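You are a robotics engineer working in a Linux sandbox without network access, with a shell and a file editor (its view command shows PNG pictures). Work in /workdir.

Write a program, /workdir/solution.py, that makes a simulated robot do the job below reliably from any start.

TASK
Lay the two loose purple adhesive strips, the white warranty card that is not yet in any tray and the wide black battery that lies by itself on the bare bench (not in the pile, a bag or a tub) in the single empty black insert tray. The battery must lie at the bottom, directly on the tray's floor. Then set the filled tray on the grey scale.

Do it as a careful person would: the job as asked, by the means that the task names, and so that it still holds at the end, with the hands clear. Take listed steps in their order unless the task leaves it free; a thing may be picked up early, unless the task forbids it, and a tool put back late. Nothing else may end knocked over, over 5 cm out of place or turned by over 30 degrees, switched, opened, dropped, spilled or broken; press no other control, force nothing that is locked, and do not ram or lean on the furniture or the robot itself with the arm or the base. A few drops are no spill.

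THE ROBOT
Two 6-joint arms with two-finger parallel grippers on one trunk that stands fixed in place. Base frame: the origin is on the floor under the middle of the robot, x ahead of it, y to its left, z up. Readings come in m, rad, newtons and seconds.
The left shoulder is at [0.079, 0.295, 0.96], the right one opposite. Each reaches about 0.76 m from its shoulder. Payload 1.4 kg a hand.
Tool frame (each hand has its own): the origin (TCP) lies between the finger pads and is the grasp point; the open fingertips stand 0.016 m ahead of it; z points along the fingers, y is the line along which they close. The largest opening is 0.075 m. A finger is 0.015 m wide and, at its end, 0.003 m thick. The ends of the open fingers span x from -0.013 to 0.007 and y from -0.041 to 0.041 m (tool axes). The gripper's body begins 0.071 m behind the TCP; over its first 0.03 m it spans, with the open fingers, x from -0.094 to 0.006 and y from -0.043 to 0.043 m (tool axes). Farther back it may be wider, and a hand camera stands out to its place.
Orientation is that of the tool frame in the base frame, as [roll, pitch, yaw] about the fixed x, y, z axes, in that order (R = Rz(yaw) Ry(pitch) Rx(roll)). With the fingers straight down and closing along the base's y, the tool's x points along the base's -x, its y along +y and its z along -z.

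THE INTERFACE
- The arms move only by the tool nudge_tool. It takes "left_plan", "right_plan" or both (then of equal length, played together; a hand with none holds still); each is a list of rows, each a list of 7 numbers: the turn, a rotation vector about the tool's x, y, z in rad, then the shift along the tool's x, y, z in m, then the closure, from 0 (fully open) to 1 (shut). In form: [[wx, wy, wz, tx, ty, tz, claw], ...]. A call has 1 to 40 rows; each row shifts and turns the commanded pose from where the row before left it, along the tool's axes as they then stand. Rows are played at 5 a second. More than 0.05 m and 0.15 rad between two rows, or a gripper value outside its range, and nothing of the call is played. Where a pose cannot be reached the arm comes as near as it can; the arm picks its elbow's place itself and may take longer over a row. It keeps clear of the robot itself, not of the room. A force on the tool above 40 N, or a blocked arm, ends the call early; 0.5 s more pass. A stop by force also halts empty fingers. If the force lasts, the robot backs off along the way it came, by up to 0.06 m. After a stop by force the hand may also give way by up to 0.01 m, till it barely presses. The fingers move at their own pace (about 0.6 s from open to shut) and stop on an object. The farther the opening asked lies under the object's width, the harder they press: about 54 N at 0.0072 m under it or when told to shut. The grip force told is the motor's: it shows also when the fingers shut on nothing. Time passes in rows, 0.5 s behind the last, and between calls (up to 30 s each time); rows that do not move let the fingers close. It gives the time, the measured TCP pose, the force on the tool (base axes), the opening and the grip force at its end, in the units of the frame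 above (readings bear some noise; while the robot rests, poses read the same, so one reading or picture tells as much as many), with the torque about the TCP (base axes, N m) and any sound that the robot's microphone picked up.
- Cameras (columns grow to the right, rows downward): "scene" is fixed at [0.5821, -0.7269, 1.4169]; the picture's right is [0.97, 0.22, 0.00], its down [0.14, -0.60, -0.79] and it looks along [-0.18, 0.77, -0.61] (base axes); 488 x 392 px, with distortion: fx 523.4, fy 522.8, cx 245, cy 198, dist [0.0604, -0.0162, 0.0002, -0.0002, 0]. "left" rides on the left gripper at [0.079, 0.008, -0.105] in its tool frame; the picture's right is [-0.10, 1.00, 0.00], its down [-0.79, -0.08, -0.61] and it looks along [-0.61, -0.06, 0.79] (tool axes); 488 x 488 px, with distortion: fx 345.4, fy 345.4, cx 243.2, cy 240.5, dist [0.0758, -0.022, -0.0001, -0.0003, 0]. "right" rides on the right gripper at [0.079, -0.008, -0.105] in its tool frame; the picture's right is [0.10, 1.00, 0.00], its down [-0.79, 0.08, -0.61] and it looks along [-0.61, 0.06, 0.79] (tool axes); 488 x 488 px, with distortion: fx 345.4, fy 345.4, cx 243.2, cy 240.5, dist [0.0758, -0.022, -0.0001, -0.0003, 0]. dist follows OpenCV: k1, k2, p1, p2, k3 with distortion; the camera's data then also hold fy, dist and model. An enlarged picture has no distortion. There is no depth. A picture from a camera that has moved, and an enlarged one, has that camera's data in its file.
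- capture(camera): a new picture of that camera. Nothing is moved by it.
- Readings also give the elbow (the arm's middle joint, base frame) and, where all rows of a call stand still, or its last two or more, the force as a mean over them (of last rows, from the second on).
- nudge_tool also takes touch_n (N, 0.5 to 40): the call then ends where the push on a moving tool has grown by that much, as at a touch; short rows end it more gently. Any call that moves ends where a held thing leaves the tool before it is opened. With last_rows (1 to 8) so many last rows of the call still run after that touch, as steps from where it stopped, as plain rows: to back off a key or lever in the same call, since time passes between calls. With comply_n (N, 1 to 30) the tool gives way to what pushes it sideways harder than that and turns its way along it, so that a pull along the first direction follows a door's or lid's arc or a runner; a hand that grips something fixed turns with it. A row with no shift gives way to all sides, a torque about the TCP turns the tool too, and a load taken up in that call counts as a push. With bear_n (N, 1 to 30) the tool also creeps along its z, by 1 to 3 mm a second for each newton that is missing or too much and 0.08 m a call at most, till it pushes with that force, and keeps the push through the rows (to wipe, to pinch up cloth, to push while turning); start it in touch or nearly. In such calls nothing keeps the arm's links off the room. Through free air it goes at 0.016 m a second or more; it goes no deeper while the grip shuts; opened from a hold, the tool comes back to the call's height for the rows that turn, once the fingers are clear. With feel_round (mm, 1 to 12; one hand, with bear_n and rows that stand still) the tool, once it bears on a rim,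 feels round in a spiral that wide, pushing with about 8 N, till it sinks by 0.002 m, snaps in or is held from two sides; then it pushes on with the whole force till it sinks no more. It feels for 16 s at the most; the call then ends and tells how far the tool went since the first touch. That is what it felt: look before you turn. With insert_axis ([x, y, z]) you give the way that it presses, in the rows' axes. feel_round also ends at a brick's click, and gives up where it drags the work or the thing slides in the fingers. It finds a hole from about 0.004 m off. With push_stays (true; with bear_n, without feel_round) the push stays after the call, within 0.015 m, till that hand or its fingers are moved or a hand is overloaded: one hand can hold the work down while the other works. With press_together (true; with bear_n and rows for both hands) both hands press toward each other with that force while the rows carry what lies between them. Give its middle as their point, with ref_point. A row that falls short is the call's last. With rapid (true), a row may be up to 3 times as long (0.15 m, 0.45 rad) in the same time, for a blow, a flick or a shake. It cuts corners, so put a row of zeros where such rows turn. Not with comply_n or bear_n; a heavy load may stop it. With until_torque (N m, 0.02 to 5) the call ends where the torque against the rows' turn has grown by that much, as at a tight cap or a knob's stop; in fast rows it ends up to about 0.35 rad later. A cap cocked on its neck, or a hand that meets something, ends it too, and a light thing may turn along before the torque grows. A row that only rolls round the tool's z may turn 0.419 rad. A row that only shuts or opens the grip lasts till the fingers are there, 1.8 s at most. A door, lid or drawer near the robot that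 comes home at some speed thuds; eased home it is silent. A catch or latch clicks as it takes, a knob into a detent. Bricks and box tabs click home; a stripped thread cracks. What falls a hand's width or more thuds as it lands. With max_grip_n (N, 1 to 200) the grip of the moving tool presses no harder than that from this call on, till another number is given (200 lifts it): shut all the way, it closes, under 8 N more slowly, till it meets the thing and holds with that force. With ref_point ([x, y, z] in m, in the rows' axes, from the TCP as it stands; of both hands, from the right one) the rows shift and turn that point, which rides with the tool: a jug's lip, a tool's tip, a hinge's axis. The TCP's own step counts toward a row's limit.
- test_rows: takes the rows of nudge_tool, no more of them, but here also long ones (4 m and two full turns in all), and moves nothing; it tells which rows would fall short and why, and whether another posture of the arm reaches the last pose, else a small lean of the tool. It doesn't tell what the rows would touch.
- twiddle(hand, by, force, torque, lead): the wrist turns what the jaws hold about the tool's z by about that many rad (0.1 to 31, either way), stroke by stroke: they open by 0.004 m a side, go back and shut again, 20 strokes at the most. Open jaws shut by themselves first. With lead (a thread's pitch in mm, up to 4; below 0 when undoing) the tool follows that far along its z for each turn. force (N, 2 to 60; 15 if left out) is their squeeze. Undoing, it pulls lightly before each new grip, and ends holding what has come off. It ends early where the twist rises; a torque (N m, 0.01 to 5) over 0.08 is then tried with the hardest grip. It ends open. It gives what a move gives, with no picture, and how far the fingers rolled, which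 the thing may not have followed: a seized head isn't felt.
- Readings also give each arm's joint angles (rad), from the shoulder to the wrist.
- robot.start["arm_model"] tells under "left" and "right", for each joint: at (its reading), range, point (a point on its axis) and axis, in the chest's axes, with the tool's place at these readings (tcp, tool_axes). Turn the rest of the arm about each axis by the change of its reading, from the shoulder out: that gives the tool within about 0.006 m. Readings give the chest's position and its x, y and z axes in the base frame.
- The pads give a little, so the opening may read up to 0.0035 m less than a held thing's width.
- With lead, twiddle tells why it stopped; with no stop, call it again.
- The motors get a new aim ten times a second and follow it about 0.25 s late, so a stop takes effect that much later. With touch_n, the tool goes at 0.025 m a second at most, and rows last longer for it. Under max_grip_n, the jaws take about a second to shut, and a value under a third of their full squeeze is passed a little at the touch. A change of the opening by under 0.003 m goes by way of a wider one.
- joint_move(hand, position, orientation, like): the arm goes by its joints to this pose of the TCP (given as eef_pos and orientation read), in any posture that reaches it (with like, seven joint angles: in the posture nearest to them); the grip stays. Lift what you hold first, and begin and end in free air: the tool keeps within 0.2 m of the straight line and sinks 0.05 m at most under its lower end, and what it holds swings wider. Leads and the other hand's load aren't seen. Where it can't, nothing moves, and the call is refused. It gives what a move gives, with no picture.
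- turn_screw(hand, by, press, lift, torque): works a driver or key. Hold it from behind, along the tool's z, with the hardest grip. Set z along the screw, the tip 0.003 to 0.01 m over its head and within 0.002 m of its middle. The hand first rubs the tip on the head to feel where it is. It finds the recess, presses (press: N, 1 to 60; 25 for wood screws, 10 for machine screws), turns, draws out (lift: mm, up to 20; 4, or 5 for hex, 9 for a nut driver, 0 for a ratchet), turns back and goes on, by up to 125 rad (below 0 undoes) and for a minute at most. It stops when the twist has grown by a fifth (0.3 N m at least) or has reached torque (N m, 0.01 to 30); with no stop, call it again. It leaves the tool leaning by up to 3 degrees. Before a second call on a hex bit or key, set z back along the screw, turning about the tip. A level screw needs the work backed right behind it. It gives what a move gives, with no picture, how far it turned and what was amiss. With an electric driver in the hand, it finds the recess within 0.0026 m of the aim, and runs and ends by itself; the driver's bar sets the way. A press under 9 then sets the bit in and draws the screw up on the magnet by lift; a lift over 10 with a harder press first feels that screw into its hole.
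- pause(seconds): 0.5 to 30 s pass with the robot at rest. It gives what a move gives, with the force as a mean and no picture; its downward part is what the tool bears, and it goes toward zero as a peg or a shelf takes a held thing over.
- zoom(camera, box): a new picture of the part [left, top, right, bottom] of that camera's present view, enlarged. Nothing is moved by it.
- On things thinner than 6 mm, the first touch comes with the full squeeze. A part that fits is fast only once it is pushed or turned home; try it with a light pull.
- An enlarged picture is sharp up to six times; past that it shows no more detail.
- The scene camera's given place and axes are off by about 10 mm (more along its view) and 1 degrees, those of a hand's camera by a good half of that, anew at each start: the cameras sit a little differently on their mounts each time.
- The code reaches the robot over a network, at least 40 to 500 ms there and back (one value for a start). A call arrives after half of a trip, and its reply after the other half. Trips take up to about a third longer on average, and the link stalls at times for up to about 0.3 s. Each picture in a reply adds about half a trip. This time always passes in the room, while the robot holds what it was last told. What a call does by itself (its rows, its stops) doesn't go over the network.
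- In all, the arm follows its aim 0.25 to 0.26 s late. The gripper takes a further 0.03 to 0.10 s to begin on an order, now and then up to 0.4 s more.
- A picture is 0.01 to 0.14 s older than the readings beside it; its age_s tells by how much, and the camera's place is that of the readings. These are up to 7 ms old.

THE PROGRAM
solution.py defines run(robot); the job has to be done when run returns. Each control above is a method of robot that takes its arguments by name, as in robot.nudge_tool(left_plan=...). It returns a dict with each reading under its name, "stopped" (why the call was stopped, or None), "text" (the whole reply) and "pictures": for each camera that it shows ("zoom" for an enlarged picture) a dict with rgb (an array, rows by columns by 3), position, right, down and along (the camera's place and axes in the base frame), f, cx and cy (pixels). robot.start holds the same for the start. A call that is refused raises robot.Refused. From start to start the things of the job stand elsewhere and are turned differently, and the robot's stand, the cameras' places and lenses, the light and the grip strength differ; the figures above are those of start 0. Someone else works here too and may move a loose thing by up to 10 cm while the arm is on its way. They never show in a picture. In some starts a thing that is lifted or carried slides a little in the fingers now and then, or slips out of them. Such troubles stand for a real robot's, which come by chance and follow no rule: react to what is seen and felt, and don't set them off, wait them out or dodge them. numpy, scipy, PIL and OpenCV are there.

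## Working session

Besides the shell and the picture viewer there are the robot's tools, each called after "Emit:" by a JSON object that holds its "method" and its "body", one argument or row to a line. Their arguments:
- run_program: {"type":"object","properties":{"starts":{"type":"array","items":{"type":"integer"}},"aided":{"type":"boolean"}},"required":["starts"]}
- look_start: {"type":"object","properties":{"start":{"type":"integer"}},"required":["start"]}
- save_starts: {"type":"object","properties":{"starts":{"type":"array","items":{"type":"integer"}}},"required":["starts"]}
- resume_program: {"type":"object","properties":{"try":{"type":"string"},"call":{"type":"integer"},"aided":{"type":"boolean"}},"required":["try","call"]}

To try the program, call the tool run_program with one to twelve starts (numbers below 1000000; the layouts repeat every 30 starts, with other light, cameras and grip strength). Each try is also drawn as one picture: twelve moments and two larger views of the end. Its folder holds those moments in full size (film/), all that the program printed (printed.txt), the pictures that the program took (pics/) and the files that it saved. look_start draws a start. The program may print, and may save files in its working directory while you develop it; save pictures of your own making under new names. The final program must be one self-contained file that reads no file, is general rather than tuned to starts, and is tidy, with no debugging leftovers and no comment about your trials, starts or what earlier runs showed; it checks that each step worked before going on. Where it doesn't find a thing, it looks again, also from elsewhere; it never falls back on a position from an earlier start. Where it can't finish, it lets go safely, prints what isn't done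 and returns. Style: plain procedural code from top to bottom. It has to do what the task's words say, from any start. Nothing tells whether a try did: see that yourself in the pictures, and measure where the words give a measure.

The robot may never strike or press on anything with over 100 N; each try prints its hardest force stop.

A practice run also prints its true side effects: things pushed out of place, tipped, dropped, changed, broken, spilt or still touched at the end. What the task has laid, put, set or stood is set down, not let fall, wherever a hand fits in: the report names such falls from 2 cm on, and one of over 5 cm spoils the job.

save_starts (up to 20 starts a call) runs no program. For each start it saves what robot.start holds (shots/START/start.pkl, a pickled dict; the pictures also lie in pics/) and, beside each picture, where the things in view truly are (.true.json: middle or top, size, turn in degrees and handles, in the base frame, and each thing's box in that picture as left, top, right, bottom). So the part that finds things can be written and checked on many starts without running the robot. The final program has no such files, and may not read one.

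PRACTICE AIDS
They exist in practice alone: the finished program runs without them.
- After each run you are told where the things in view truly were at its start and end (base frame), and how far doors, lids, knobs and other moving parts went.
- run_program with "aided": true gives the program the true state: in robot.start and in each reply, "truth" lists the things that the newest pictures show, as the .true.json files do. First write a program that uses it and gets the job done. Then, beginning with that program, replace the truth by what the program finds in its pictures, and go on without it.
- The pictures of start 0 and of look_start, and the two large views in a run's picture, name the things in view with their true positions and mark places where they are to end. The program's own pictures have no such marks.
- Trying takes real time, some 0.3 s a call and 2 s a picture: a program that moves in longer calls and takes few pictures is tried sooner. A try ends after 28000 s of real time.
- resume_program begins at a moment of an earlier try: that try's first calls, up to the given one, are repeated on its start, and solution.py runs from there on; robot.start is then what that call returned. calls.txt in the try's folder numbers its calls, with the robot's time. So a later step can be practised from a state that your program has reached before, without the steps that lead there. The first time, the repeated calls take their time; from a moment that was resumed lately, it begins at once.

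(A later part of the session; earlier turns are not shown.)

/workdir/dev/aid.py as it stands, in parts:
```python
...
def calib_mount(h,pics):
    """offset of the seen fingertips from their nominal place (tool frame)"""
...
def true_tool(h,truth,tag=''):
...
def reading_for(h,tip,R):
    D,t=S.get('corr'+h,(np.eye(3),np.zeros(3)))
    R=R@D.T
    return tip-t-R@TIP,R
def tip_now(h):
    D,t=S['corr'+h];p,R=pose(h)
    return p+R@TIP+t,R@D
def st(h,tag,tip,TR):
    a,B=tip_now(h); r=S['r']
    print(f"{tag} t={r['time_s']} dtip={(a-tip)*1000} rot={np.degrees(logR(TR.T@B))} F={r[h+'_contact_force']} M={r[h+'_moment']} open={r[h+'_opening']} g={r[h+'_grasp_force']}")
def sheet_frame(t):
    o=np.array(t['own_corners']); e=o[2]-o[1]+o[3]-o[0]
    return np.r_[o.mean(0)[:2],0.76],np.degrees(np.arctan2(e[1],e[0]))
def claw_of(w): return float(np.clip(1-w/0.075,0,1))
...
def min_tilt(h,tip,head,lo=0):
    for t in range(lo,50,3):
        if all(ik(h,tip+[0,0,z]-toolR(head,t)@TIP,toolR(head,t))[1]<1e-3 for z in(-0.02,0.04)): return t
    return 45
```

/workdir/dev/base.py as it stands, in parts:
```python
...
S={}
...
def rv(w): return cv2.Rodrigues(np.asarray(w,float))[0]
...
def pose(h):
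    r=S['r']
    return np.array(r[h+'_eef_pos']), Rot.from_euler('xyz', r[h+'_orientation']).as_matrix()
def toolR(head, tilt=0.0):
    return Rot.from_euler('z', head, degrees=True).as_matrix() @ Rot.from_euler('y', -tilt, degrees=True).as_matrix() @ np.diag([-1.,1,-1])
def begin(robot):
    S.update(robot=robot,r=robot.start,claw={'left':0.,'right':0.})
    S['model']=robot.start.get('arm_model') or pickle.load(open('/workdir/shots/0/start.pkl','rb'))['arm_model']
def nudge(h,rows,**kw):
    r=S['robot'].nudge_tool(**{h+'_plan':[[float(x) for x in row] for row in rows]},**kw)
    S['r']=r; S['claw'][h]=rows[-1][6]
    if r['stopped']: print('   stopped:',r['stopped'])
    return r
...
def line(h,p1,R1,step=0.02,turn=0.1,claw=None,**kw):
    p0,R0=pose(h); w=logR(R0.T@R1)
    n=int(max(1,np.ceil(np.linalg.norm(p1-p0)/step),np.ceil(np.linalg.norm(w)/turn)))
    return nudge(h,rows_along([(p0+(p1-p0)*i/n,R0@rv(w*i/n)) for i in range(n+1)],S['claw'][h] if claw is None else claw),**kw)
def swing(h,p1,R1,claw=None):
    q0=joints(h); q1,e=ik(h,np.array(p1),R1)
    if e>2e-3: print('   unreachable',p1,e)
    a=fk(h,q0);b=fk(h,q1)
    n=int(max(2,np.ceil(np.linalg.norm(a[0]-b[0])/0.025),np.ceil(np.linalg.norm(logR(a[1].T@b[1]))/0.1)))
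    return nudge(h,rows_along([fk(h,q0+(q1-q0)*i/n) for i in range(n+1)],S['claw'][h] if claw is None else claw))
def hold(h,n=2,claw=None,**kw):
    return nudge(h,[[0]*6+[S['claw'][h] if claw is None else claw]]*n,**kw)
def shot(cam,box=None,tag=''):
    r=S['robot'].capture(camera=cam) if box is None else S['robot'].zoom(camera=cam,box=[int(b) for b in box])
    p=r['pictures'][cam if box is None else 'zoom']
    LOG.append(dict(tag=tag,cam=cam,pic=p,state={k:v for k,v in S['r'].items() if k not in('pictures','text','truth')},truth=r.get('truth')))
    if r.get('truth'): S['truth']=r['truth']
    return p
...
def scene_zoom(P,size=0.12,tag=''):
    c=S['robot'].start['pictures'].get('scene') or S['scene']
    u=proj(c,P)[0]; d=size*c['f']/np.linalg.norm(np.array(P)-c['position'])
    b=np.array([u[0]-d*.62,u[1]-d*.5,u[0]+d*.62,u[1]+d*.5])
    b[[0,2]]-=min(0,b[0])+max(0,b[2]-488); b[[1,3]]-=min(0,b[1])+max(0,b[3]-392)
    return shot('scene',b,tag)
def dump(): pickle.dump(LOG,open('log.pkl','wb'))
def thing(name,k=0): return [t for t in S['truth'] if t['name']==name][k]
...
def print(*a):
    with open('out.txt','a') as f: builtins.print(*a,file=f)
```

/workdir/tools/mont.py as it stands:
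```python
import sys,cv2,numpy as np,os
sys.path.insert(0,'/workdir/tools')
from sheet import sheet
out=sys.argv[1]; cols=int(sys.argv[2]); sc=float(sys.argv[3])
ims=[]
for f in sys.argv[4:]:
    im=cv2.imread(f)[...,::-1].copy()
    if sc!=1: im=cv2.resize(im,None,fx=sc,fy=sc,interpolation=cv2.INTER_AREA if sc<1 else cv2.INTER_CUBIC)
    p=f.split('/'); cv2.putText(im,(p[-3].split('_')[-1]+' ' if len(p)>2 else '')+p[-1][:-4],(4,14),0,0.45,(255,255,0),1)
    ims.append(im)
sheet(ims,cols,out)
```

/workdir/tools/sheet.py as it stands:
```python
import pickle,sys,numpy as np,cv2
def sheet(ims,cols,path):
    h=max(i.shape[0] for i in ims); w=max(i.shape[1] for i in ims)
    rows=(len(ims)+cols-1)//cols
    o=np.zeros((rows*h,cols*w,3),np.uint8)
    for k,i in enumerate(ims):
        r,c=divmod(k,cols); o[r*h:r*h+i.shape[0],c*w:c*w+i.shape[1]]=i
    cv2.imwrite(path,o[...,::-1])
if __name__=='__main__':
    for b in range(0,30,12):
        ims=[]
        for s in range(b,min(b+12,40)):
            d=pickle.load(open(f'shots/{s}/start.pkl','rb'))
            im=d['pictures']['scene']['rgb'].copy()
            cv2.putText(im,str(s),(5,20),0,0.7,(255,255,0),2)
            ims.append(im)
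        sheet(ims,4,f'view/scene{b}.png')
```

```bash
cd /workdir; cat runs/006_start6/out.txt | cut -c1-200; python3 tools/mont.py view/a.png 6 0.65 $(ls runs/006_start6/pics/*.png | tail -24)
```

```text
mount [ 4.7017 -1.2097  7.7095] -0.3141975767850268
  true : n=164 r=0.26 rot [-0.2458 -0.5407  2.7711] tip off [1.0039 2.0443 0.137 ]
PINCH warranty card tilt 0
  true hover: n=170 r=0.15 rot [-1.0348 -0.631   2.479 ] tip off [0.2945 2.955  0.2587]
  true low: n=154 r=0.16 rot [-1.2691 -0.4459  2.5199] tip off [-0.1561  2.8599  0.82  ]
10 t=10.5 dtip=[-1.355  -1.1484 10.7628] rot=[ 0.2741  0.2017 -0.1768] F=[2.2, -1.4, 2.0] M=[0.06, 0.07, -0.04] open=0.0499 g=0.0
0 t=11.7 dtip=[ 0.5334 -1.0633  1.2294] rot=[-0.0949 -0.3552 -0.0591] F=[-2.3, 0.5, 4.2] M=[-0.05, -0.04, 0.04] open=0.0499 g=0.0
-8 t=12.8 dtip=[ 0.4968 -1.2316  0.8386] rot=[-0.0872 -0.1835 -0.0017] F=[-4.7, 1.5, 5.6] M=[0.0, -0.1, 0.02] open=0.0499 g=0.1
-8 t=13.8 dtip=[ 0.8839 -0.3496  0.4389] rot=[-0.0301 -0.186  -0.1167] F=[-0.7, -0.3, 8.4] M=[-0.02, -0.02, 0.06] open=0.0499 g=0.1
bear t=15.7 dtip=[ 0.7839 -0.3496  0.4389] rot=[-0.0301 -0.186  -0.1167] F=[-1.7, -0.9, 8.3] M=[-0.05, -0.03, 0.03] open=0.0499 g=0.2
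grasp_force: 0.0
right_joint angles: [-0.447, 0.096, 0.0, 1.688, 1.354, 1.58, -0.443]
right_elbow: [0.1003, -0.318, 1.2244]
left joints allow a turn about the tool's z of: [1.745, -2.443]
chest position: [0.0, 0.0, 0.9599]
chest axes: [[1.0, 0.0, 0.0002], [0.0, 1.0, 0.0001], [-0.0002, -0.0001, 1.0]]
w0.04 t=18.6 dtip=[ 0.7839 -0.4496  0.4389] rot=[-0.0301 -0.186  -0.1167] F=[-3.2, -0.2, 9.3] M=[-0.04, -0.08, 0.04] open=0.0406 g=3.0
   TRUTH warranty card [0.453, 0.198, 0.76] [[0.405, 0.191, 0.76], [0.454, 0.15, 0.76], [0.5, 0.205, 0.76], [0.451, 0.246, 0.76]] 0.762 1.0 None None
   stopped: stopped in row 1 (left hand): the held thing left the tool; the commanded pose is now the measured one
w0.025 t=20.5 dtip=[-0.4909  0.7833  1.9549] rot=[ 0.04    0.0976 -0.1745] F=[4.8, -1.8, -0.3] M=[0.06, 0.06, 0.06] open=0.028 g=0.0
   TRUTH warranty card [0.453, 0.198, 0.76] [[0.405, 0.191, 0.76], [0.454, 0.15, 0.76], [0.5, 0.205, 0.76], [0.451, 0.246, 0.76]] 0.76 1.0 None None
w0.012 t=23.6 dtip=[ 0.3779 -0.4048  2.0444] rot=[-0.1395 -0.0664 -0.1158] F=[1.7, -0.2, 0.4] M=[0.0, 0.02, 0.0] open=0.0112 g=0.1
   TRUTH warranty card [0.453, 0.198, 0.76] [[0.405, 0.191, 0.76], [0.454, 0.15, 0.76], [0.5, 0.205, 0.76], [0.451, 0.246, 0.76]] 0.76 1.0 None None
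up t=26.7 dtip=[-3.8039  0.8732 51.8022] rot=[ 0.3045  0.8888 -0.0638] F=[-5.8, 1.8, -1.5] M=[-0.05, -0.06, -0.03] open=0.0115 g=0.1
   TRUTH warranty card [0.453, 0.198, 0.76] [[0.405, 0.191, 0.76], [0.454, 0.15, 0.76], [0.5, 0.205, 0.76], [0.451, 0.246, 0.76]] 0.76 1.0 None None
   TRUTH warranty card [0.453, 0.198, 0.76] [[0.405, 0.191, 0.76], [0.454, 0.15, 0.76], [0.5, 0.205, 0.76], [0.451, 0.246, 0.76]] 0.76 1.0 None None
   TRUTH warranty card [0.453, 0.198, 0.76] [[0.405, 0.191, 0.76], [0.454, 0.15, 0.76], [0.5, 0.205, 0.76], [0.451, 0.246, 0.76]] 0.76 1.0 None None
PINCH adhesive strip tilt 0
  true hover: n=160 r=0.35 rot [-1.5824 -0.9822  2.2065] tip off [-0.3651  2.831   0.2091]
  true low: n=130 r=0.25 rot [-1.4709 -0.4533  2.4437] tip off [0.4583 2.7021 0.5938]
10 t=40.3 dtip=[-0.1305 -0.4626 10.9335] rot=[0.0685 0.1431 0.3607] F=[-4.1, 2.1, 1.6] M=[-0.01, 0.03, -0.02] open=0.0405 g=0.0
0 t=41.5 dtip=[ 2.8202 -1.7678  1.9979] rot=[-0.1868 -0.477   0.0182] F=[8.7, -3.2, 0.2] M=[0.05, 0.04, -0.01] open=0.0405 g=0.0
-8 t=42.5 dtip=[ 2.9923 -0.5913  1.185 ] rot=[-0.3693 -0.6982 -0.1536] F=[9.3, -3.7, 6.1] M=[-0.06, 0.12, 0.03] open=0.0405 g=0.1
-8 t=43.6 dtip=[ 2.8874 -0.6523  0.7906] rot=[-0.4209 -0.5816 -0.0385] F=[3.6, -2.4, 7.0] M=[-0.07, 0.08, -0.02] open=0.0405 g=0.0
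bear t=45.6 dtip=[ 2.7874 -0.7523  0.5906] rot=[-0.4209 -0.5816 -0.0385] F=[4.5, -1.7, 8.3] M=[-0.12, 0.08, 0.01] open=0.0405 g=0.0
ht_grasp_force: 0.1
right_joint angles: [-0.447, 0.096, 0.0, 1.686, 1.354, 1.58, -0.443]
right_elbow: [0.1036, -0.3194, 1.2243]
left joints allow a turn about the tool's z of: [1.571, -2.618]
chest position: [0.0, 0.0001, 0.9599]
chest axes: [[1.0, 0.0, 0.0001], [0.0, 1.0, 0.0], [-0.0001, 0.0, 1.0]]
w0.03 t=49.0 dtip=[ 1.9765 -1.1198  0.6963] rot=[-0.4735 -0.4644 -0.0952] F=[4.1, -2.0, 8.6] M=[-0.01, 0.06, -0.02] open=0.0298 g=1.0
   TRUTH adhesive strip [0.498, 0.145, 0.76] [[0.467, 0.139, 0.76], [0.486, 0.116, 0.76], [0.53, 0.151, 0.76], [0.511, 0.174, 0.76]] 0.76 1.0 None None
   TRUTH adhesive strip [0.534, 0.117, 0.76] [[0.504, 0.106, 0.76], [0.527, 0.086, 0.76], [0.564, 0.128, 0.76], [0.541, 0.148, 0.76]] 0.76 1.0 None None
w0.015 t=52.0 dtip=[ 1.5534 -0.6979  0.7024] rot=[-0.4687 -0.3497 -0.152 ] F=[4.1, -2.4, 8.0] M=[-0.01, 0.05, -0.04] open=0.0151 g=1.6
   TRUTH adhesive strip [0.499, 0.145, 0.76] [[0.467, 0.139, 0.76], [0.486, 0.116, 0.76], [0.53, 0.151, 0.76], [0.511, 0.174, 0.76]] 0.76 1.0 None None
   TRUTH adhesive strip [0.534, 0.117, 0.76] [[0.504, 0.106, 0.76], [0.527, 0.086, 0.76], [0.564, 0.128, 0.76], [0.541, 0.148, 0.76]] 0.76 1.0 None None
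w0.0 t=54.6 dtip=[ 1.1334 -0.7145  0.503 ] rot=[-0.3538 -0.3551 -0.038 ] F=[-1.9, 0.3, 7.6] M=[-0.04, 0.04, 0.0] open=0.0 g=41.4
   TRUTH adhesive strip [0.499, 0.145, 0.76] [[0.467, 0.139, 0.76], [0.486, 0.116, 0.76], [0.53, 0.151, 0.76], [0.511, 0.174, 0.76]] 0.76 1.0 None None
   TRUTH adhesive strip [0.534, 0.117, 0.76] [[0.504, 0.106, 0.76], [0.527, 0.086, 0.76], [0.564, 0.128, 0.76], [0.541, 0.148, 0.76]] 0.76 1.0 None None
up t=57.6 dtip=[-7.8016  3.3952 30.9663] rot=[ 1.0158  2.1668 -0.0654] F=[-4.9, 1.8, -1.8] M=[0.02, -0.05, -0.01] open=0.0 g=41.5
   TRUTH adhesive strip [0.498, 0.146, 0.76] [[0.467, 0.14, 0.76], [0.486, 0.116, 0.76], [0.529, 0.151, 0.76], [0.511, 0.175, 0.76]] 0.76 1.0 None None
   TRUTH adhesive strip [0.534, 0.117, 0.76] [[0.504, 0.106, 0.76], [0.527, 0.086, 0.76], [0.564, 0.128, 0.76], [0.541, 0.148, 0.76]] 0.76 1.0 None None
```

View /workdir/view/a.png

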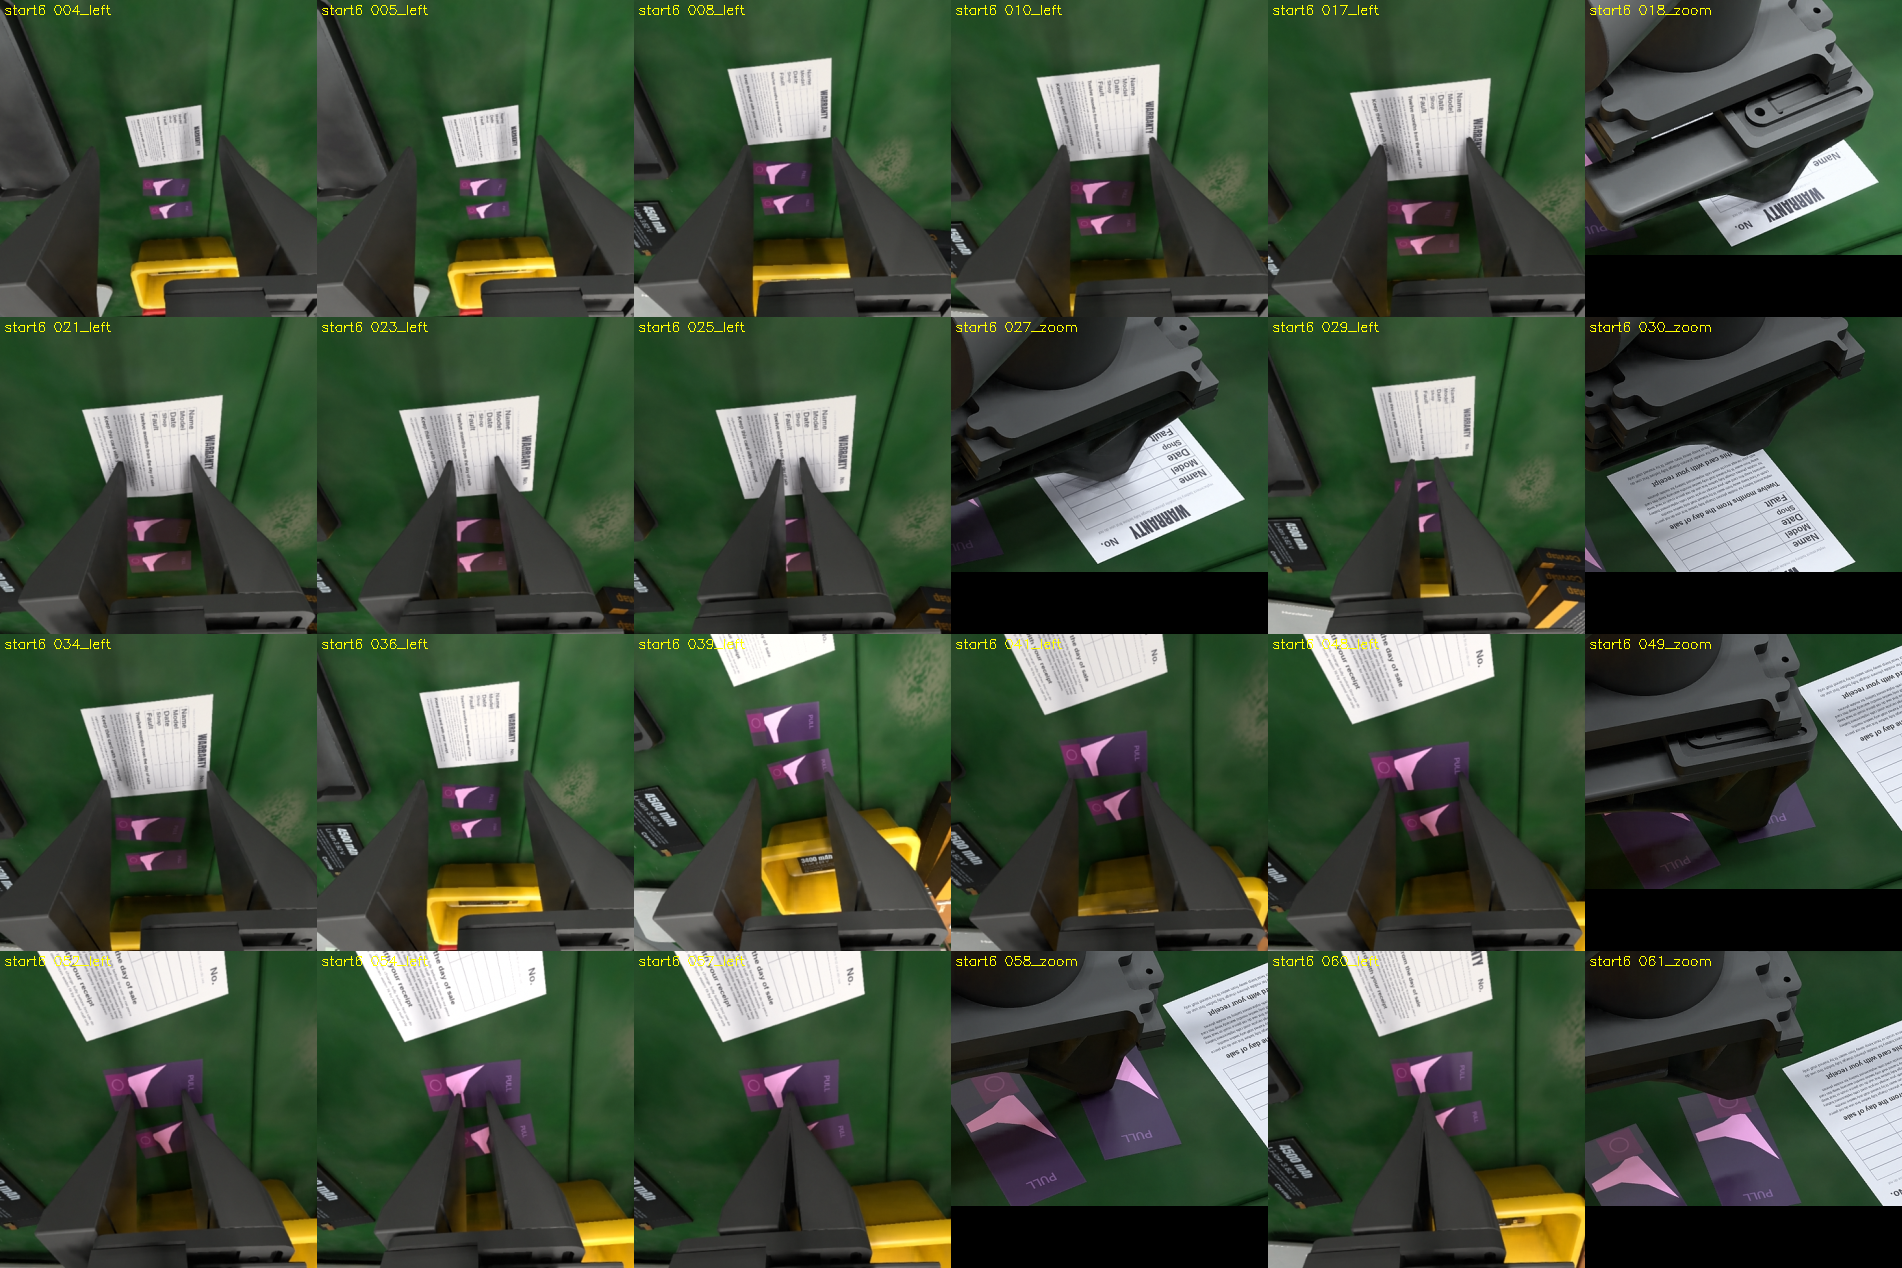

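```bash
cd /workdir; cat > dev/e2.py <<'E'
def pinch(h,name,k,dhead,w0,force,steps,shift=0,roll=0,tilt=None,pics=True):
    truth=S['truth']
    def get(): return sorted([t for t in S['truth'] if t['name']==name],key=lambda t:t['centre'][0])[k]
    def tr():
        t=get(); o=np.array(t['own_corners']); print('     TRUTH',t['centre'],'sides',np.round(1000*np.linalg.norm(o-np.roll(o,1,0),axis=1)),'z',o[:,2],t['top_z'],t['lies_open'])
    c,yaw=sheet_frame(get()); head=yaw+dhead
    tilt=min_tilt(h,c,head) if tilt is None else tilt
    TR=toolR(head,tilt); c=c+TR[:,1]*shift; TR=rv(toolR(head)[:,0]*np.radians(roll))@TR
    print('PINCH',name,k,'dhead',dhead,'tilt',tilt,'w0',w0,'F',force,'shift',shift,'roll',roll)
    swing(h,*reading_for(h,c+[0,0,0.04],TR),claw=claw_of(w0))
    line(h,*reading_for(h,c+[0,0,0.02],TR)); true_tool(h,truth,'low')
    line(h,*reading_for(h,c+[0,0,0.008],TR)); line(h,*reading_for(h,c+[0,0,0.004],TR)); st(h,'4',c,TR)
    line(h,*reading_for(h,c+[0,0,-0.004],TR)); st(h,'-4',c,TR)
    hold(h,8,bear_n=force); st(h,'bear',c,TR)
    shot(h,tag='down')
    for w in steps:
        hold(h,4,claw_of(w),bear_n=force); st(h,f'w{w}',c,TR); shot(h,tag=f'w{w}'); tr()
    line(h,*reading_for(h,c+[0,0,0.06],TR),step=0.01); st(h,'up',c,TR)
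    shot(h,tag='up'); scene_zoom(c+[0,0,0.03],0.1); tr()
    line(h,*reading_for(h,c+[0,0,0.006],TR),step=0.01)
    hold(h,4,claw_of(0.075))
    line(h,*reading_for(h,c+[0,0,0.07],TR)); shot(h); tr()
def run(robot):
    begin(robot); S['truth']=robot.start['truth']; h='left'
    card,cy=sheet_frame(thing('warranty card'))
    pics=[robot.start['pictures'][h]]
    swing(h,card+[-0.04,0,0.14],toolR(-20,10)); pics.append(shot(h))
    swing(h,card+[-0.04,0.03,0.1],toolR(-40,0)); pics.append(shot(h))
    calib_mount(h,pics); true_tool(h,S['truth'])
    pinch(h,'warranty card',0,0,0.075,5,[0.058,0.045,0.03])
    pinch(h,'adhesive strip',0,-90,0.07,5,[0.05,0.035,0.02])
    pinch(h,'adhesive strip',1,-90,0.04,15,[0.03,0.015,0.0])
    dump()
E
cat dev/base.py dev/vis0.py dev/aid.py dev/e2.py > solution.py
```

```text
(no output)
```

Emit:
{"method": "run_program", "body": {
  "starts": [6],
  "aided": true
}}

```text
start 6: the program ran to its end; ended at 100 s after 68 calls; force stops 0; side effects: none; picture: runs/007_start6/film.png
truly, at the start (base frame, m): wide battery middle [0.445, -0.021, 0.762], turned -45.0 degrees; insert top [0.324, 0.115, 0.762], turned -45.0 degrees; adhesive strip middle [0.498, 0.145, 0.76], its own corners [[0.467, 0.139, 0.76], [0.486, 0.116, 0.76], [0.53, 0.151, 0.76], [0.511, 0.174, 0.76]], 100% lying open; adhesive strip middle [0.534, 0.117, 0.76], its own corners [[0.504, 0.106, 0.76], [0.527, 0.086, 0.76], [0.564, 0.128, 0.76], [0.541, 0.148, 0.76]], 100% lying open; warranty card middle [0.452, 0.198, 0.76], its own corners [[0.405, 0.191, 0.76], [0.454, 0.15, 0.76], [0.5, 0.205, 0.76], [0.451, 0.246, 0.76]], 100% lying open; insert tray middle [0.325, 0.113, 0.767], turned -45.0 degrees; check scale middle [0.542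, -0.191, 0.769], turned 23.0 degrees; phone battery middle [0.531, 0.405, 0.821], turned -173.0 degrees; phone battery middle [0.532, 0.401, 0.807], turned -165.0 degrees; phone battery middle [0.533, 0.406, 0.816], turned -170.0 degrees; phone battery middle [0.533, 0.405, 0.812], turned -169.0 degrees; phone battery middle [0.536, 0.403, 0.803], turned -164.0 degrees; phone battery middle [0.535, 0.398, 0.794], turned -156.0 degrees; phone battery middle [0.536, 0.397, 0.789], turned -157.0 degrees; phone battery middle [0.536, 0.403, 0.798], turned -163.0 degrees; phone battery middle [0.536, 0.395, 0.785], turned -157.0 degrees
truly, at the end (base frame, m): wide battery middle [0.445, -0.021, 0.762], turned -45.0 degrees; insert top [0.324, 0.115, 0.762], turned -45.0 degrees; adhesive strip middle [0.498, 0.145, 0.767], its own corners [[0.47, 0.141, 0.76], [0.49, 0.118, 0.76], [0.526, 0.148, 0.76], [0.507, 0.171, 0.76]], 99% lying open; adhesive strip middle [0.545, 0.132, 0.763], its own corners [[0.521, 0.126, 0.76], [0.545, 0.108, 0.762], [0.565, 0.133, 0.76], [0.545, 0.156, 0.761]], 74% lying open; warranty card middle [0.459, 0.199, 0.762], its own corners [[0.412, 0.191, 0.76], [0.461, 0.151, 0.76], [0.506, 0.207, 0.76], [0.458, 0.246, 0.76]], 100% lying open; insert tray middle [0.325, 0.113, 0.767], turned -45.0 degrees; check scale middle [0.542, -0.191, 0.769], turned 23.0 degrees; phone battery middle [0.61, 0.062, 0.765], turned 45.0 degrees; returns tub middle [0.626, 0.046, 0.785], turned -45.0 degrees; phone battery middle [0.642, 0.03, 0.765], turned 46.0 degrees; packed carton middle [0.761, 0.191, 0.811], turned -55.0 degrees; packed carton middle [0.763, 0.186, 0.791], turned -50.0 degrees; packed carton middle [0.764, 0.191, 0.77], turned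 -53.0 degrees; rejects tub middle [0.725, -0.053, 0.785], turned -45.0 degrees; check scale tare button middle [0.614, -0.229, 0.779], slid to -0.0 (shut 0.0, open 0.002)
truly, parts that move: check scale tare button slides from 0 (shut) to 2 (open) mm: -0 at the start, -0 to -0 on the way, -0 at the end
```

```bash
cd /workdir; R=$(ls -d runs/* | tail -1); cat $R/out.txt | cut -c1-170; python3 tools/mont.py view/a.png 8 0.5 $(ls $R/pics/*.png | tail -24)
```

```text
mount [ 4.7017 -1.2097  7.7095] -0.3141975767850268
  true : n=164 r=0.26 rot [-0.2458 -0.5407  2.7711] tip off [1.0039 2.0443 0.137 ]
PINCH warranty card 0 dhead 0 tilt 0 w0 0.075 F 5 shift 0 roll 0
  true low: n=121 r=0.18 rot [-0.1809 -1.2811  3.0544] tip off [-4.4642 -2.9209  0.6447]
4 t=13.7 dtip=[-1.2808  1.1429  4.5247] rot=[-0.1611  0.1567 -0.5711] F=[-4.4, 0.5, 0.6] M=[0.05, 0.05, 0.06] open=0.075 g=0.1
-4 t=14.8 dtip=[-0.6056  0.4812  0.7214] rot=[-0.2326  0.1027 -0.1685] F=[-8.0, 1.2, 4.5] M=[-0.03, -0.06, 0.1] open=0.0749 g=0.0
bear t=17.4 dtip=[-0.7063 -0.0182  0.5213] rot=[-0.1757  0.0991  0.1167] F=[-4.8, 0.9, 6.6] M=[0.0, -0.22, 0.05] open=0.0745 g=0.0
w0.058 t=19.9 dtip=[ 0.4062 -0.8073  0.4351] rot=[0.0755 0.3155 0.1683] F=[-5.2, 1.2, 7.3] M=[0.02, -0.25, 0.08] open=0.0575 g=0.1
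     TRUTH [0.453, 0.198, 0.768] sides [72. 61. 72. 57.] z [0.764 0.764 0.762 0.762] 0.774 1.0
w0.045 t=22.7 dtip=[ 0.4034 -0.8053  0.3351] rot=[0.0754 0.3155 0.2256] F=[-3.2, 0.8, 7.7] M=[0.16, 0.01, 0.01] open=0.0447 g=2.2
     TRUTH [0.453, 0.198, 0.772] sides [72. 52. 71. 46.] z [0.763 0.763 0.762 0.761] 0.782 0.82
w0.03 t=25.5 dtip=[ 0.4978 -0.7012  0.3351] rot=[0.0751 0.3156 0.3401] F=[-4.8, 0.9, 6.9] M=[0.07, -0.07, 0.02] open=0.0298 g=1.5
     TRUTH [0.452, 0.198, 0.773] sides [71. 44. 71. 31.] z [0.76  0.76  0.762 0.762] 0.789 0.62
up t=28.1 dtip=[-3.2674 -0.0368 33.446 ] rot=[-0.6115  0.5245 -0.0424] F=[0.6, 1.3, -2.1] M=[-0.08, -0.02, -0.1] open=0.0297 g=0.2
     TRUTH [0.449, 0.199, 0.805] sides [72. 44. 71. 30.] z [0.792 0.792 0.793 0.793] 0.82 0.59
     TRUTH [0.459, 0.199, 0.762] sides [72. 63. 72. 62.] z [0.76 0.76 0.76 0.76] 0.767 1.0
PINCH adhesive strip 0 dhead -90 tilt 0 w0 0.07 F 5 shift 0 roll 0
  true low: n=125 r=0.39 rot [-1.6022 -1.0754  2.4298] tip off [-0.1479  3.1563  0.5112]
4 t=43.3 dtip=[ 0.9473 -1.5964  0.9686] rot=[-0.2897 -0.1235  0.2862] F=[7.9, -2.9, 4.0] M=[0.06, -0.11, -0.11] open=0.0701 g=0.1
-4 t=44.4 dtip=[ 0.7473 -0.1964  0.7686] rot=[-0.2897 -0.1235  0.2862] F=[-1.6, 1.3, 1.5] M=[0.05, -0.03, 0.0] open=0.0701 g=0.0
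bear t=46.8 dtip=[ 0.9819 -0.8876  0.0646] rot=[-0.4065 -0.1762  0.2881] F=[3.4, -1.6, 6.7] M=[-0.08, 0.11, 0.01] open=0.0701 g=0.0
   stopped: stopped in row 4 (left hand): the held thing left the tool; the commanded pose is now the measured one
w0.05 t=49.1 dtip=[0.0475 0.4222 1.8712] rot=[-0.4021 -0.0605 -0.0553] F=[0.7, -0.6, -0.1] M=[0.03, 0.05, 0.0] open=0.0502 g=0.0
     TRUTH [0.498, 0.147, 0.769] sides [50. 30. 49. 30.] z [0.764 0.766 0.761 0.761] 0.776 1.0
w0.035 t=52.2 dtip=[1.8938 0.1806 0.644 ] rot=[-0.7076 -0.5066  0.0046] F=[2.9, -0.9, 4.9] M=[-0.05, 0.08, 0.0] open=0.0341 g=0.1
     TRUTH [0.5, 0.147, 0.773] sides [36. 30. 33. 29.] z [0.764 0.765 0.76  0.76 ] 0.783 0.71
w0.02 t=55.0 dtip=[2.2609 0.0125 0.3253] rot=[-0.7213 -0.8507  0.1171] F=[4.7, -1.6, 5.6] M=[-0.04, 0.06, -0.02] open=0.0199 g=0.1
     TRUTH [0.5, 0.147, 0.774] sides [22. 30. 19. 30.] z [0.764 0.764 0.76  0.76 ] 0.787 0.46
up t=57.5 dtip=[-1.6163  1.1683 36.6199] rot=[0.2586 0.657  0.046 ] F=[-0.7, 0.2, -1.0] M=[0.0, -0.04, -0.04] open=0.0199 g=0.1
     TRUTH [0.498, 0.148, 0.809] sides [21. 30. 19. 29.] z [0.799 0.799 0.795 0.795] 0.822 0.44
     TRUTH [0.498, 0.145, 0.767] sides [48. 30. 47. 30.] z [0.76 0.76 0.76 0.76] 0.775 0.99
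PINCH adhesive strip 1 dhead -90 tilt 9 w0 0.04 F 15 shift 0 roll 0
  true low: n=62 r=0.28 rot [-2.7611 -1.5253  2.6425] tip off [-2.1569  1.2343  0.2702]
4 t=70.8 dtip=[ 0.4039 -0.9161  3.3473] rot=[ 0.2586  0.1131 -0.1652] F=[-8.8, 3.1, 2.4] M=[-0.09, -0.08, -0.02] open=0.0395 g=0.1
-4 t=71.8 dtip=[ 1.3128 -1.0621  2.7391] rot=[ 0.1255 -0.2822 -0.1584] F=[5.4, -2.1, 3.4] M=[0.08, -0.02, 0.06] open=0.0395 g=0.0
bear t=74.3 dtip=[ 0.9205 -2.3296  1.0382] rot=[-0.0044 -0.2196 -0.2691] F=[3.4, -1.9, 12.7] M=[0.25, -0.1, 0.02] open=0.0394 g=0.1
w0.03 t=81.2 dtip=[ 3.5148 -0.3551 -0.7691] rot=[-0.9428  0.1694 -0.1306] F=[-6.1, 2.9, 16.2] M=[0.17, -0.09, -0.04] open=0.0302 g=0.0
     TRUTH [0.534, 0.117, 0.76] sides [57. 30. 55. 30.] z [0.76 0.76 0.76 0.76] 0.76 1.0
w0.015 t=84.4 dtip=[ 8.2157 -1.2701 -0.8873] rot=[-1.6125 -0.6596 -0.1177] F=[-4.1, 1.7, 16.9] M=[0.13, 0.03, 0.0] open=0.0144 g=0.1
     TRUTH [0.539, 0.117, 0.762] sides [44. 30. 43. 31.] z [0.76  0.76  0.76  0.762] 0.767 0.86
w0.0 t=91.3 dtip=[ 9.5019 -1.3185 -0.9917] rot=[-1.6858 -1.0003 -0.1188] F=[-2.6, 1.3, 16.6] M=[0.17, -0.02, 0.01] open=0.0035 g=7.5
     TRUTH [0.541, 0.117, 0.762] sides [34. 29. 33. 30.] z [0.76 0.76 0.76 0.76] 0.768 0.7
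up t=94.0 dtip=[-0.7113 -1.3444  3.4668] rot=[ 0.8806  0.6026 -0.0194] F=[1.8, -0.3, -1.0] M=[0.06, -0.1, 0.07] open=0.0017 g=53.7
     TRUTH [0.531, 0.117, 0.762] sides [35. 30. 33. 29.] z [0.76  0.76  0.76  0.761] 0.769 0.7
     TRUTH [0.545, 0.132, 0.763] sides [38. 30. 32. 30.] z [0.76  0.762 0.76  0.761] 0.771 0.74
```

View /workdir/view/a.png

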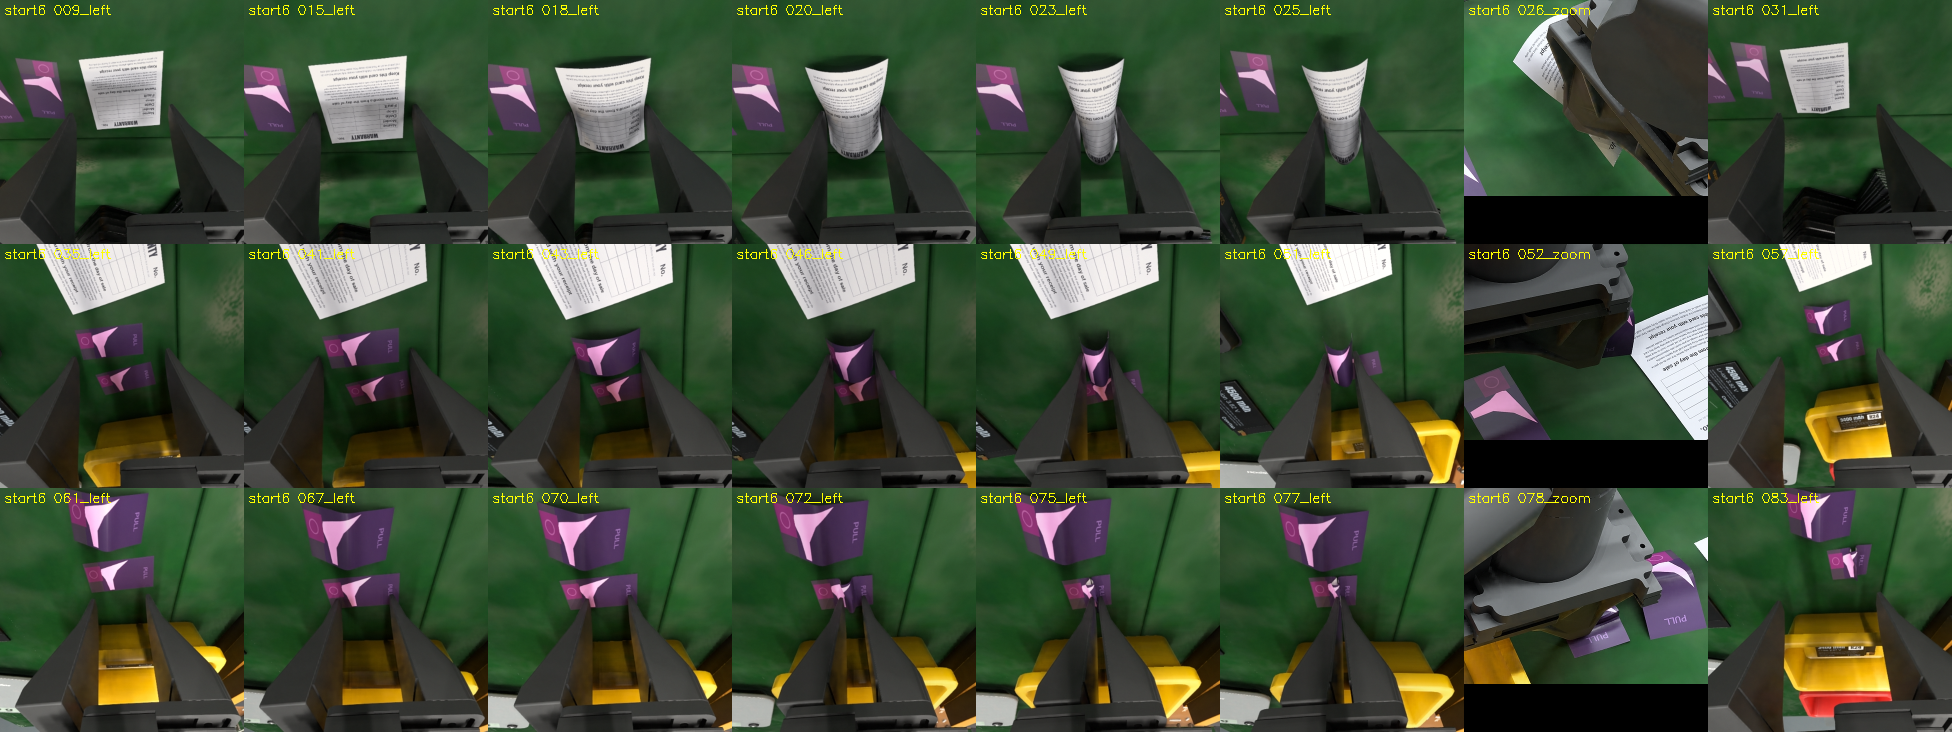

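```bash
cd /workdir; cat >> dev/aid.py <<'E'
def goto(h,tip,TR,tol=0.003,n=4,step=0.015):
    for i in range(n):
        line(h,*reading_for(h,tip,TR),step=step)
        if np.linalg.norm(tip_now(h)[0]-tip)<tol: break
E
cat > dev/e2.py <<'E'
def pinch(h,name,k,dhead,w0,depth,w,roll=0,tilt=None,pics=False):
    def get(): return sorted([t for t in S['r']['truth'] if t['name']==name],key=lambda t:t['centre'][0])[k]
    def tr(tag):
        t=get(); o=np.array(t['own_corners']); print('     TRUTH',tag,t['centre'],'sides',np.round(1000*np.linalg.norm(o-np.roll(o,1,0),axis=1)),'z',o[:,2],t['top_z'],t['lies_open'])
    c,yaw=sheet_frame(get()); head=yaw+dhead
    tilt=min_tilt(h,c,head) if tilt is None else tilt
    TR=toolR(head,tilt); TR=rv(toolR(head)[:,0]*np.radians(roll))@TR
    print('PINCH',name,k,'dhead',dhead,'tilt',tilt,'w0',w0,'depth',depth,'w',w,'roll',roll)
    swing(h,*reading_for(h,c+[0,0,0.03],TR),claw=claw_of(w0))
    true_tool(h,[t for t in S['r']['truth'] if t.get('top_z',0)<0.763],'low')
    goto(h,c+[0,0,0.012],TR); line(h,*reading_for(h,c+[0,0,0.003],TR)); st(h,'  3',c,TR)
    p,R=pose(h); line(h,p-[0,0,depth+0.003],R,step=0.005); st(h,'  press',c,TR)
    nudge(h,[[0]*6+[claw_of(x)] for x in np.linspace(w0,w,6)[1:]]+[[0]*6+[claw_of(w)]]); st(h,'  shut',c,TR)
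    if pics: shot(h)
    goto(h,c+[0,0,0.035],TR,tol=0.01,step=0.01); tr('up')
    shot(h,tag='up')
    goto(h,c+[0,0,0.003],TR,step=0.01)
    hold(h,4,claw_of(0.072))
    goto(h,c+[0,0,0.04],TR,tol=0.01); tr('end')
def run(robot):
    begin(robot); S['truth']=robot.start['truth']; h='left'
    card,cy=sheet_frame(thing('warranty card'))
    pics=[robot.start['pictures'][h]]
    swing(h,card+[-0.09,0,0.14],toolR(-20,10)); pics.append(shot(h))
    swing(h,card+[-0.06,0.03,0.1],toolR(-40,5)); pics.append(shot(h))
    calib_mount(h,pics); true_tool(h,S['truth'])
    pinch(h,'adhesive strip',1,-90,0.07,0.012,0.048,0)
    pinch(h,'adhesive strip',1,-90,0.07,0.012,0.048,1)
    pinch(h,'adhesive strip',1,-90,0.07,0.012,0.048,-1)
    pinch(h,'adhesive strip',0,-90,0.07,0.012,0.048,2)
    pinch(h,'adhesive strip',0,-90,0.07,0.012,0.048,-2)
    pinch(h,'adhesive strip',0,-90,0.07,0.012,0.042,0)
    pinch(h,'warranty card',0,0,0.075,0.012,0.056,0)
    pinch(h,'warranty card',0,0,0.075,0.012,0.056,1.2)
    pinch(h,'warranty card',0,0,0.075,0.012,0.05,-1.2)
    dump()
E
cat dev/base.py dev/vis0.py dev/aid.py dev/e2.py > solution.py
```

```text
(no output)
```

Emit:
{"method": "run_program", "body": {
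  "starts": [27],
  "aided": true
}}

```text
start 27: the program ran to its end; ended at 174 s after 151 calls; force stops 0; side effects: none; picture: runs/008_start27/film.png
truly, at the start (base frame, m): wide battery middle [0.552, -0.056, 0.762], turned -45.0 degrees; insert top [0.43, 0.079, 0.762], turned -45.0 degrees; adhesive strip middle [0.605, 0.11, 0.76], its own corners [[0.573, 0.104, 0.76], [0.592, 0.081, 0.76], [0.636, 0.116, 0.76], [0.617, 0.139, 0.76]], 100% lying open; adhesive strip middle [0.64, 0.082, 0.76], its own corners [[0.61, 0.07, 0.76], [0.633, 0.051, 0.76], [0.67, 0.093, 0.76], [0.647, 0.113, 0.76]], 100% lying open; warranty card middle [0.559, 0.163, 0.76], its own corners [[0.511, 0.156, 0.76], [0.56, 0.115, 0.76], [0.606, 0.17, 0.76], [0.557, 0.211, 0.76]], 100% lying open; insert tray middle [0.431, 0.078, 0.767], turned -45.0 degrees; check scale middle [0.719, -0.276, 0.769], turned -150.0 degrees; check scale tare button middle [0.643, -0.249, 0.779], slid to -0.0 (shut 0.0, open 0.002); phone battery middle [0.637, 0.37, 0.821], turned -173.0 degrees; phone battery middle [0.639, 0.37, 0.816], turned -170.0 degrees; phone battery middle [0.638, 0.366, 0.807], turned -165.0 degrees; phone battery middle [0.639, 0.369, 0.812], turned -169.0 degrees; phone battery middle [0.642, 0.367, 0.803], turned -164.0 degrees; phone battery middle [0.641, 0.363, 0.794], turned -156.0 degrees; phone battery middle [0.642, 0.367, 0.798], turned -163.0 degrees; phone battery middle [0.642, 0.361, 0.789], turned -157.0 degrees
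truly, at the end (base frame, m): wide battery middle [0.552, -0.056, 0.762], turned -45.0 degrees; insert top [0.43, 0.079, 0.762], turned -45.0 degrees; adhesive strip middle [0.596, 0.106, 0.76], its own corners [[0.565, 0.099, 0.76], [0.584, 0.076, 0.76], [0.627, 0.113, 0.76], [0.607, 0.136, 0.76]], 100% lying open; adhesive strip middle [0.629, 0.073, 0.76], its own corners [[0.601, 0.058, 0.76], [0.626, 0.041, 0.76], [0.657, 0.088, 0.76], [0.632, 0.105, 0.76]], 100% lying open; warranty card middle [0.553, 0.163, 0.76], its own corners [[0.506, 0.156, 0.76], [0.555, 0.115, 0.76], [0.601, 0.17, 0.76], [0.552, 0.211, 0.76]], 100% lying open; insert tray middle [0.431, 0.078, 0.767], turned -45.0 degrees; check scale middle [0.719, -0.276, 0.769], turned -150.0 degrees; phone battery middle [0.716, 0.027, 0.765], turned 45.0 degrees; phone battery middle [0.642, 0.358, 0.776], turned -151.0 degrees; phone battery middle [0.642, 0.359, 0.785], turned -157.0 degrees; phone battery middle [0.642, 0.36, 0.78], turned -154.0 degrees; phone battery middle [0.642, 0.361, 0.789], turned -157.0 degrees; phone battery middle [0.641, 0.358, 0.771], turned -150.0 degrees; phone battery middle [0.641, 0.363, 0.794], turned -156.0 degrees; phone battery middle [0.638, 0.366, 0.807], turned -165.0 degrees; phone battery middle [0.642, 0.367, 0.803], turned -164.0 degrees
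truly, parts that move: check scale tare button slides from 0 (shut) to 2 (open) mm: -0 at the start, -0 to -0 on the way, -0 at the end
```

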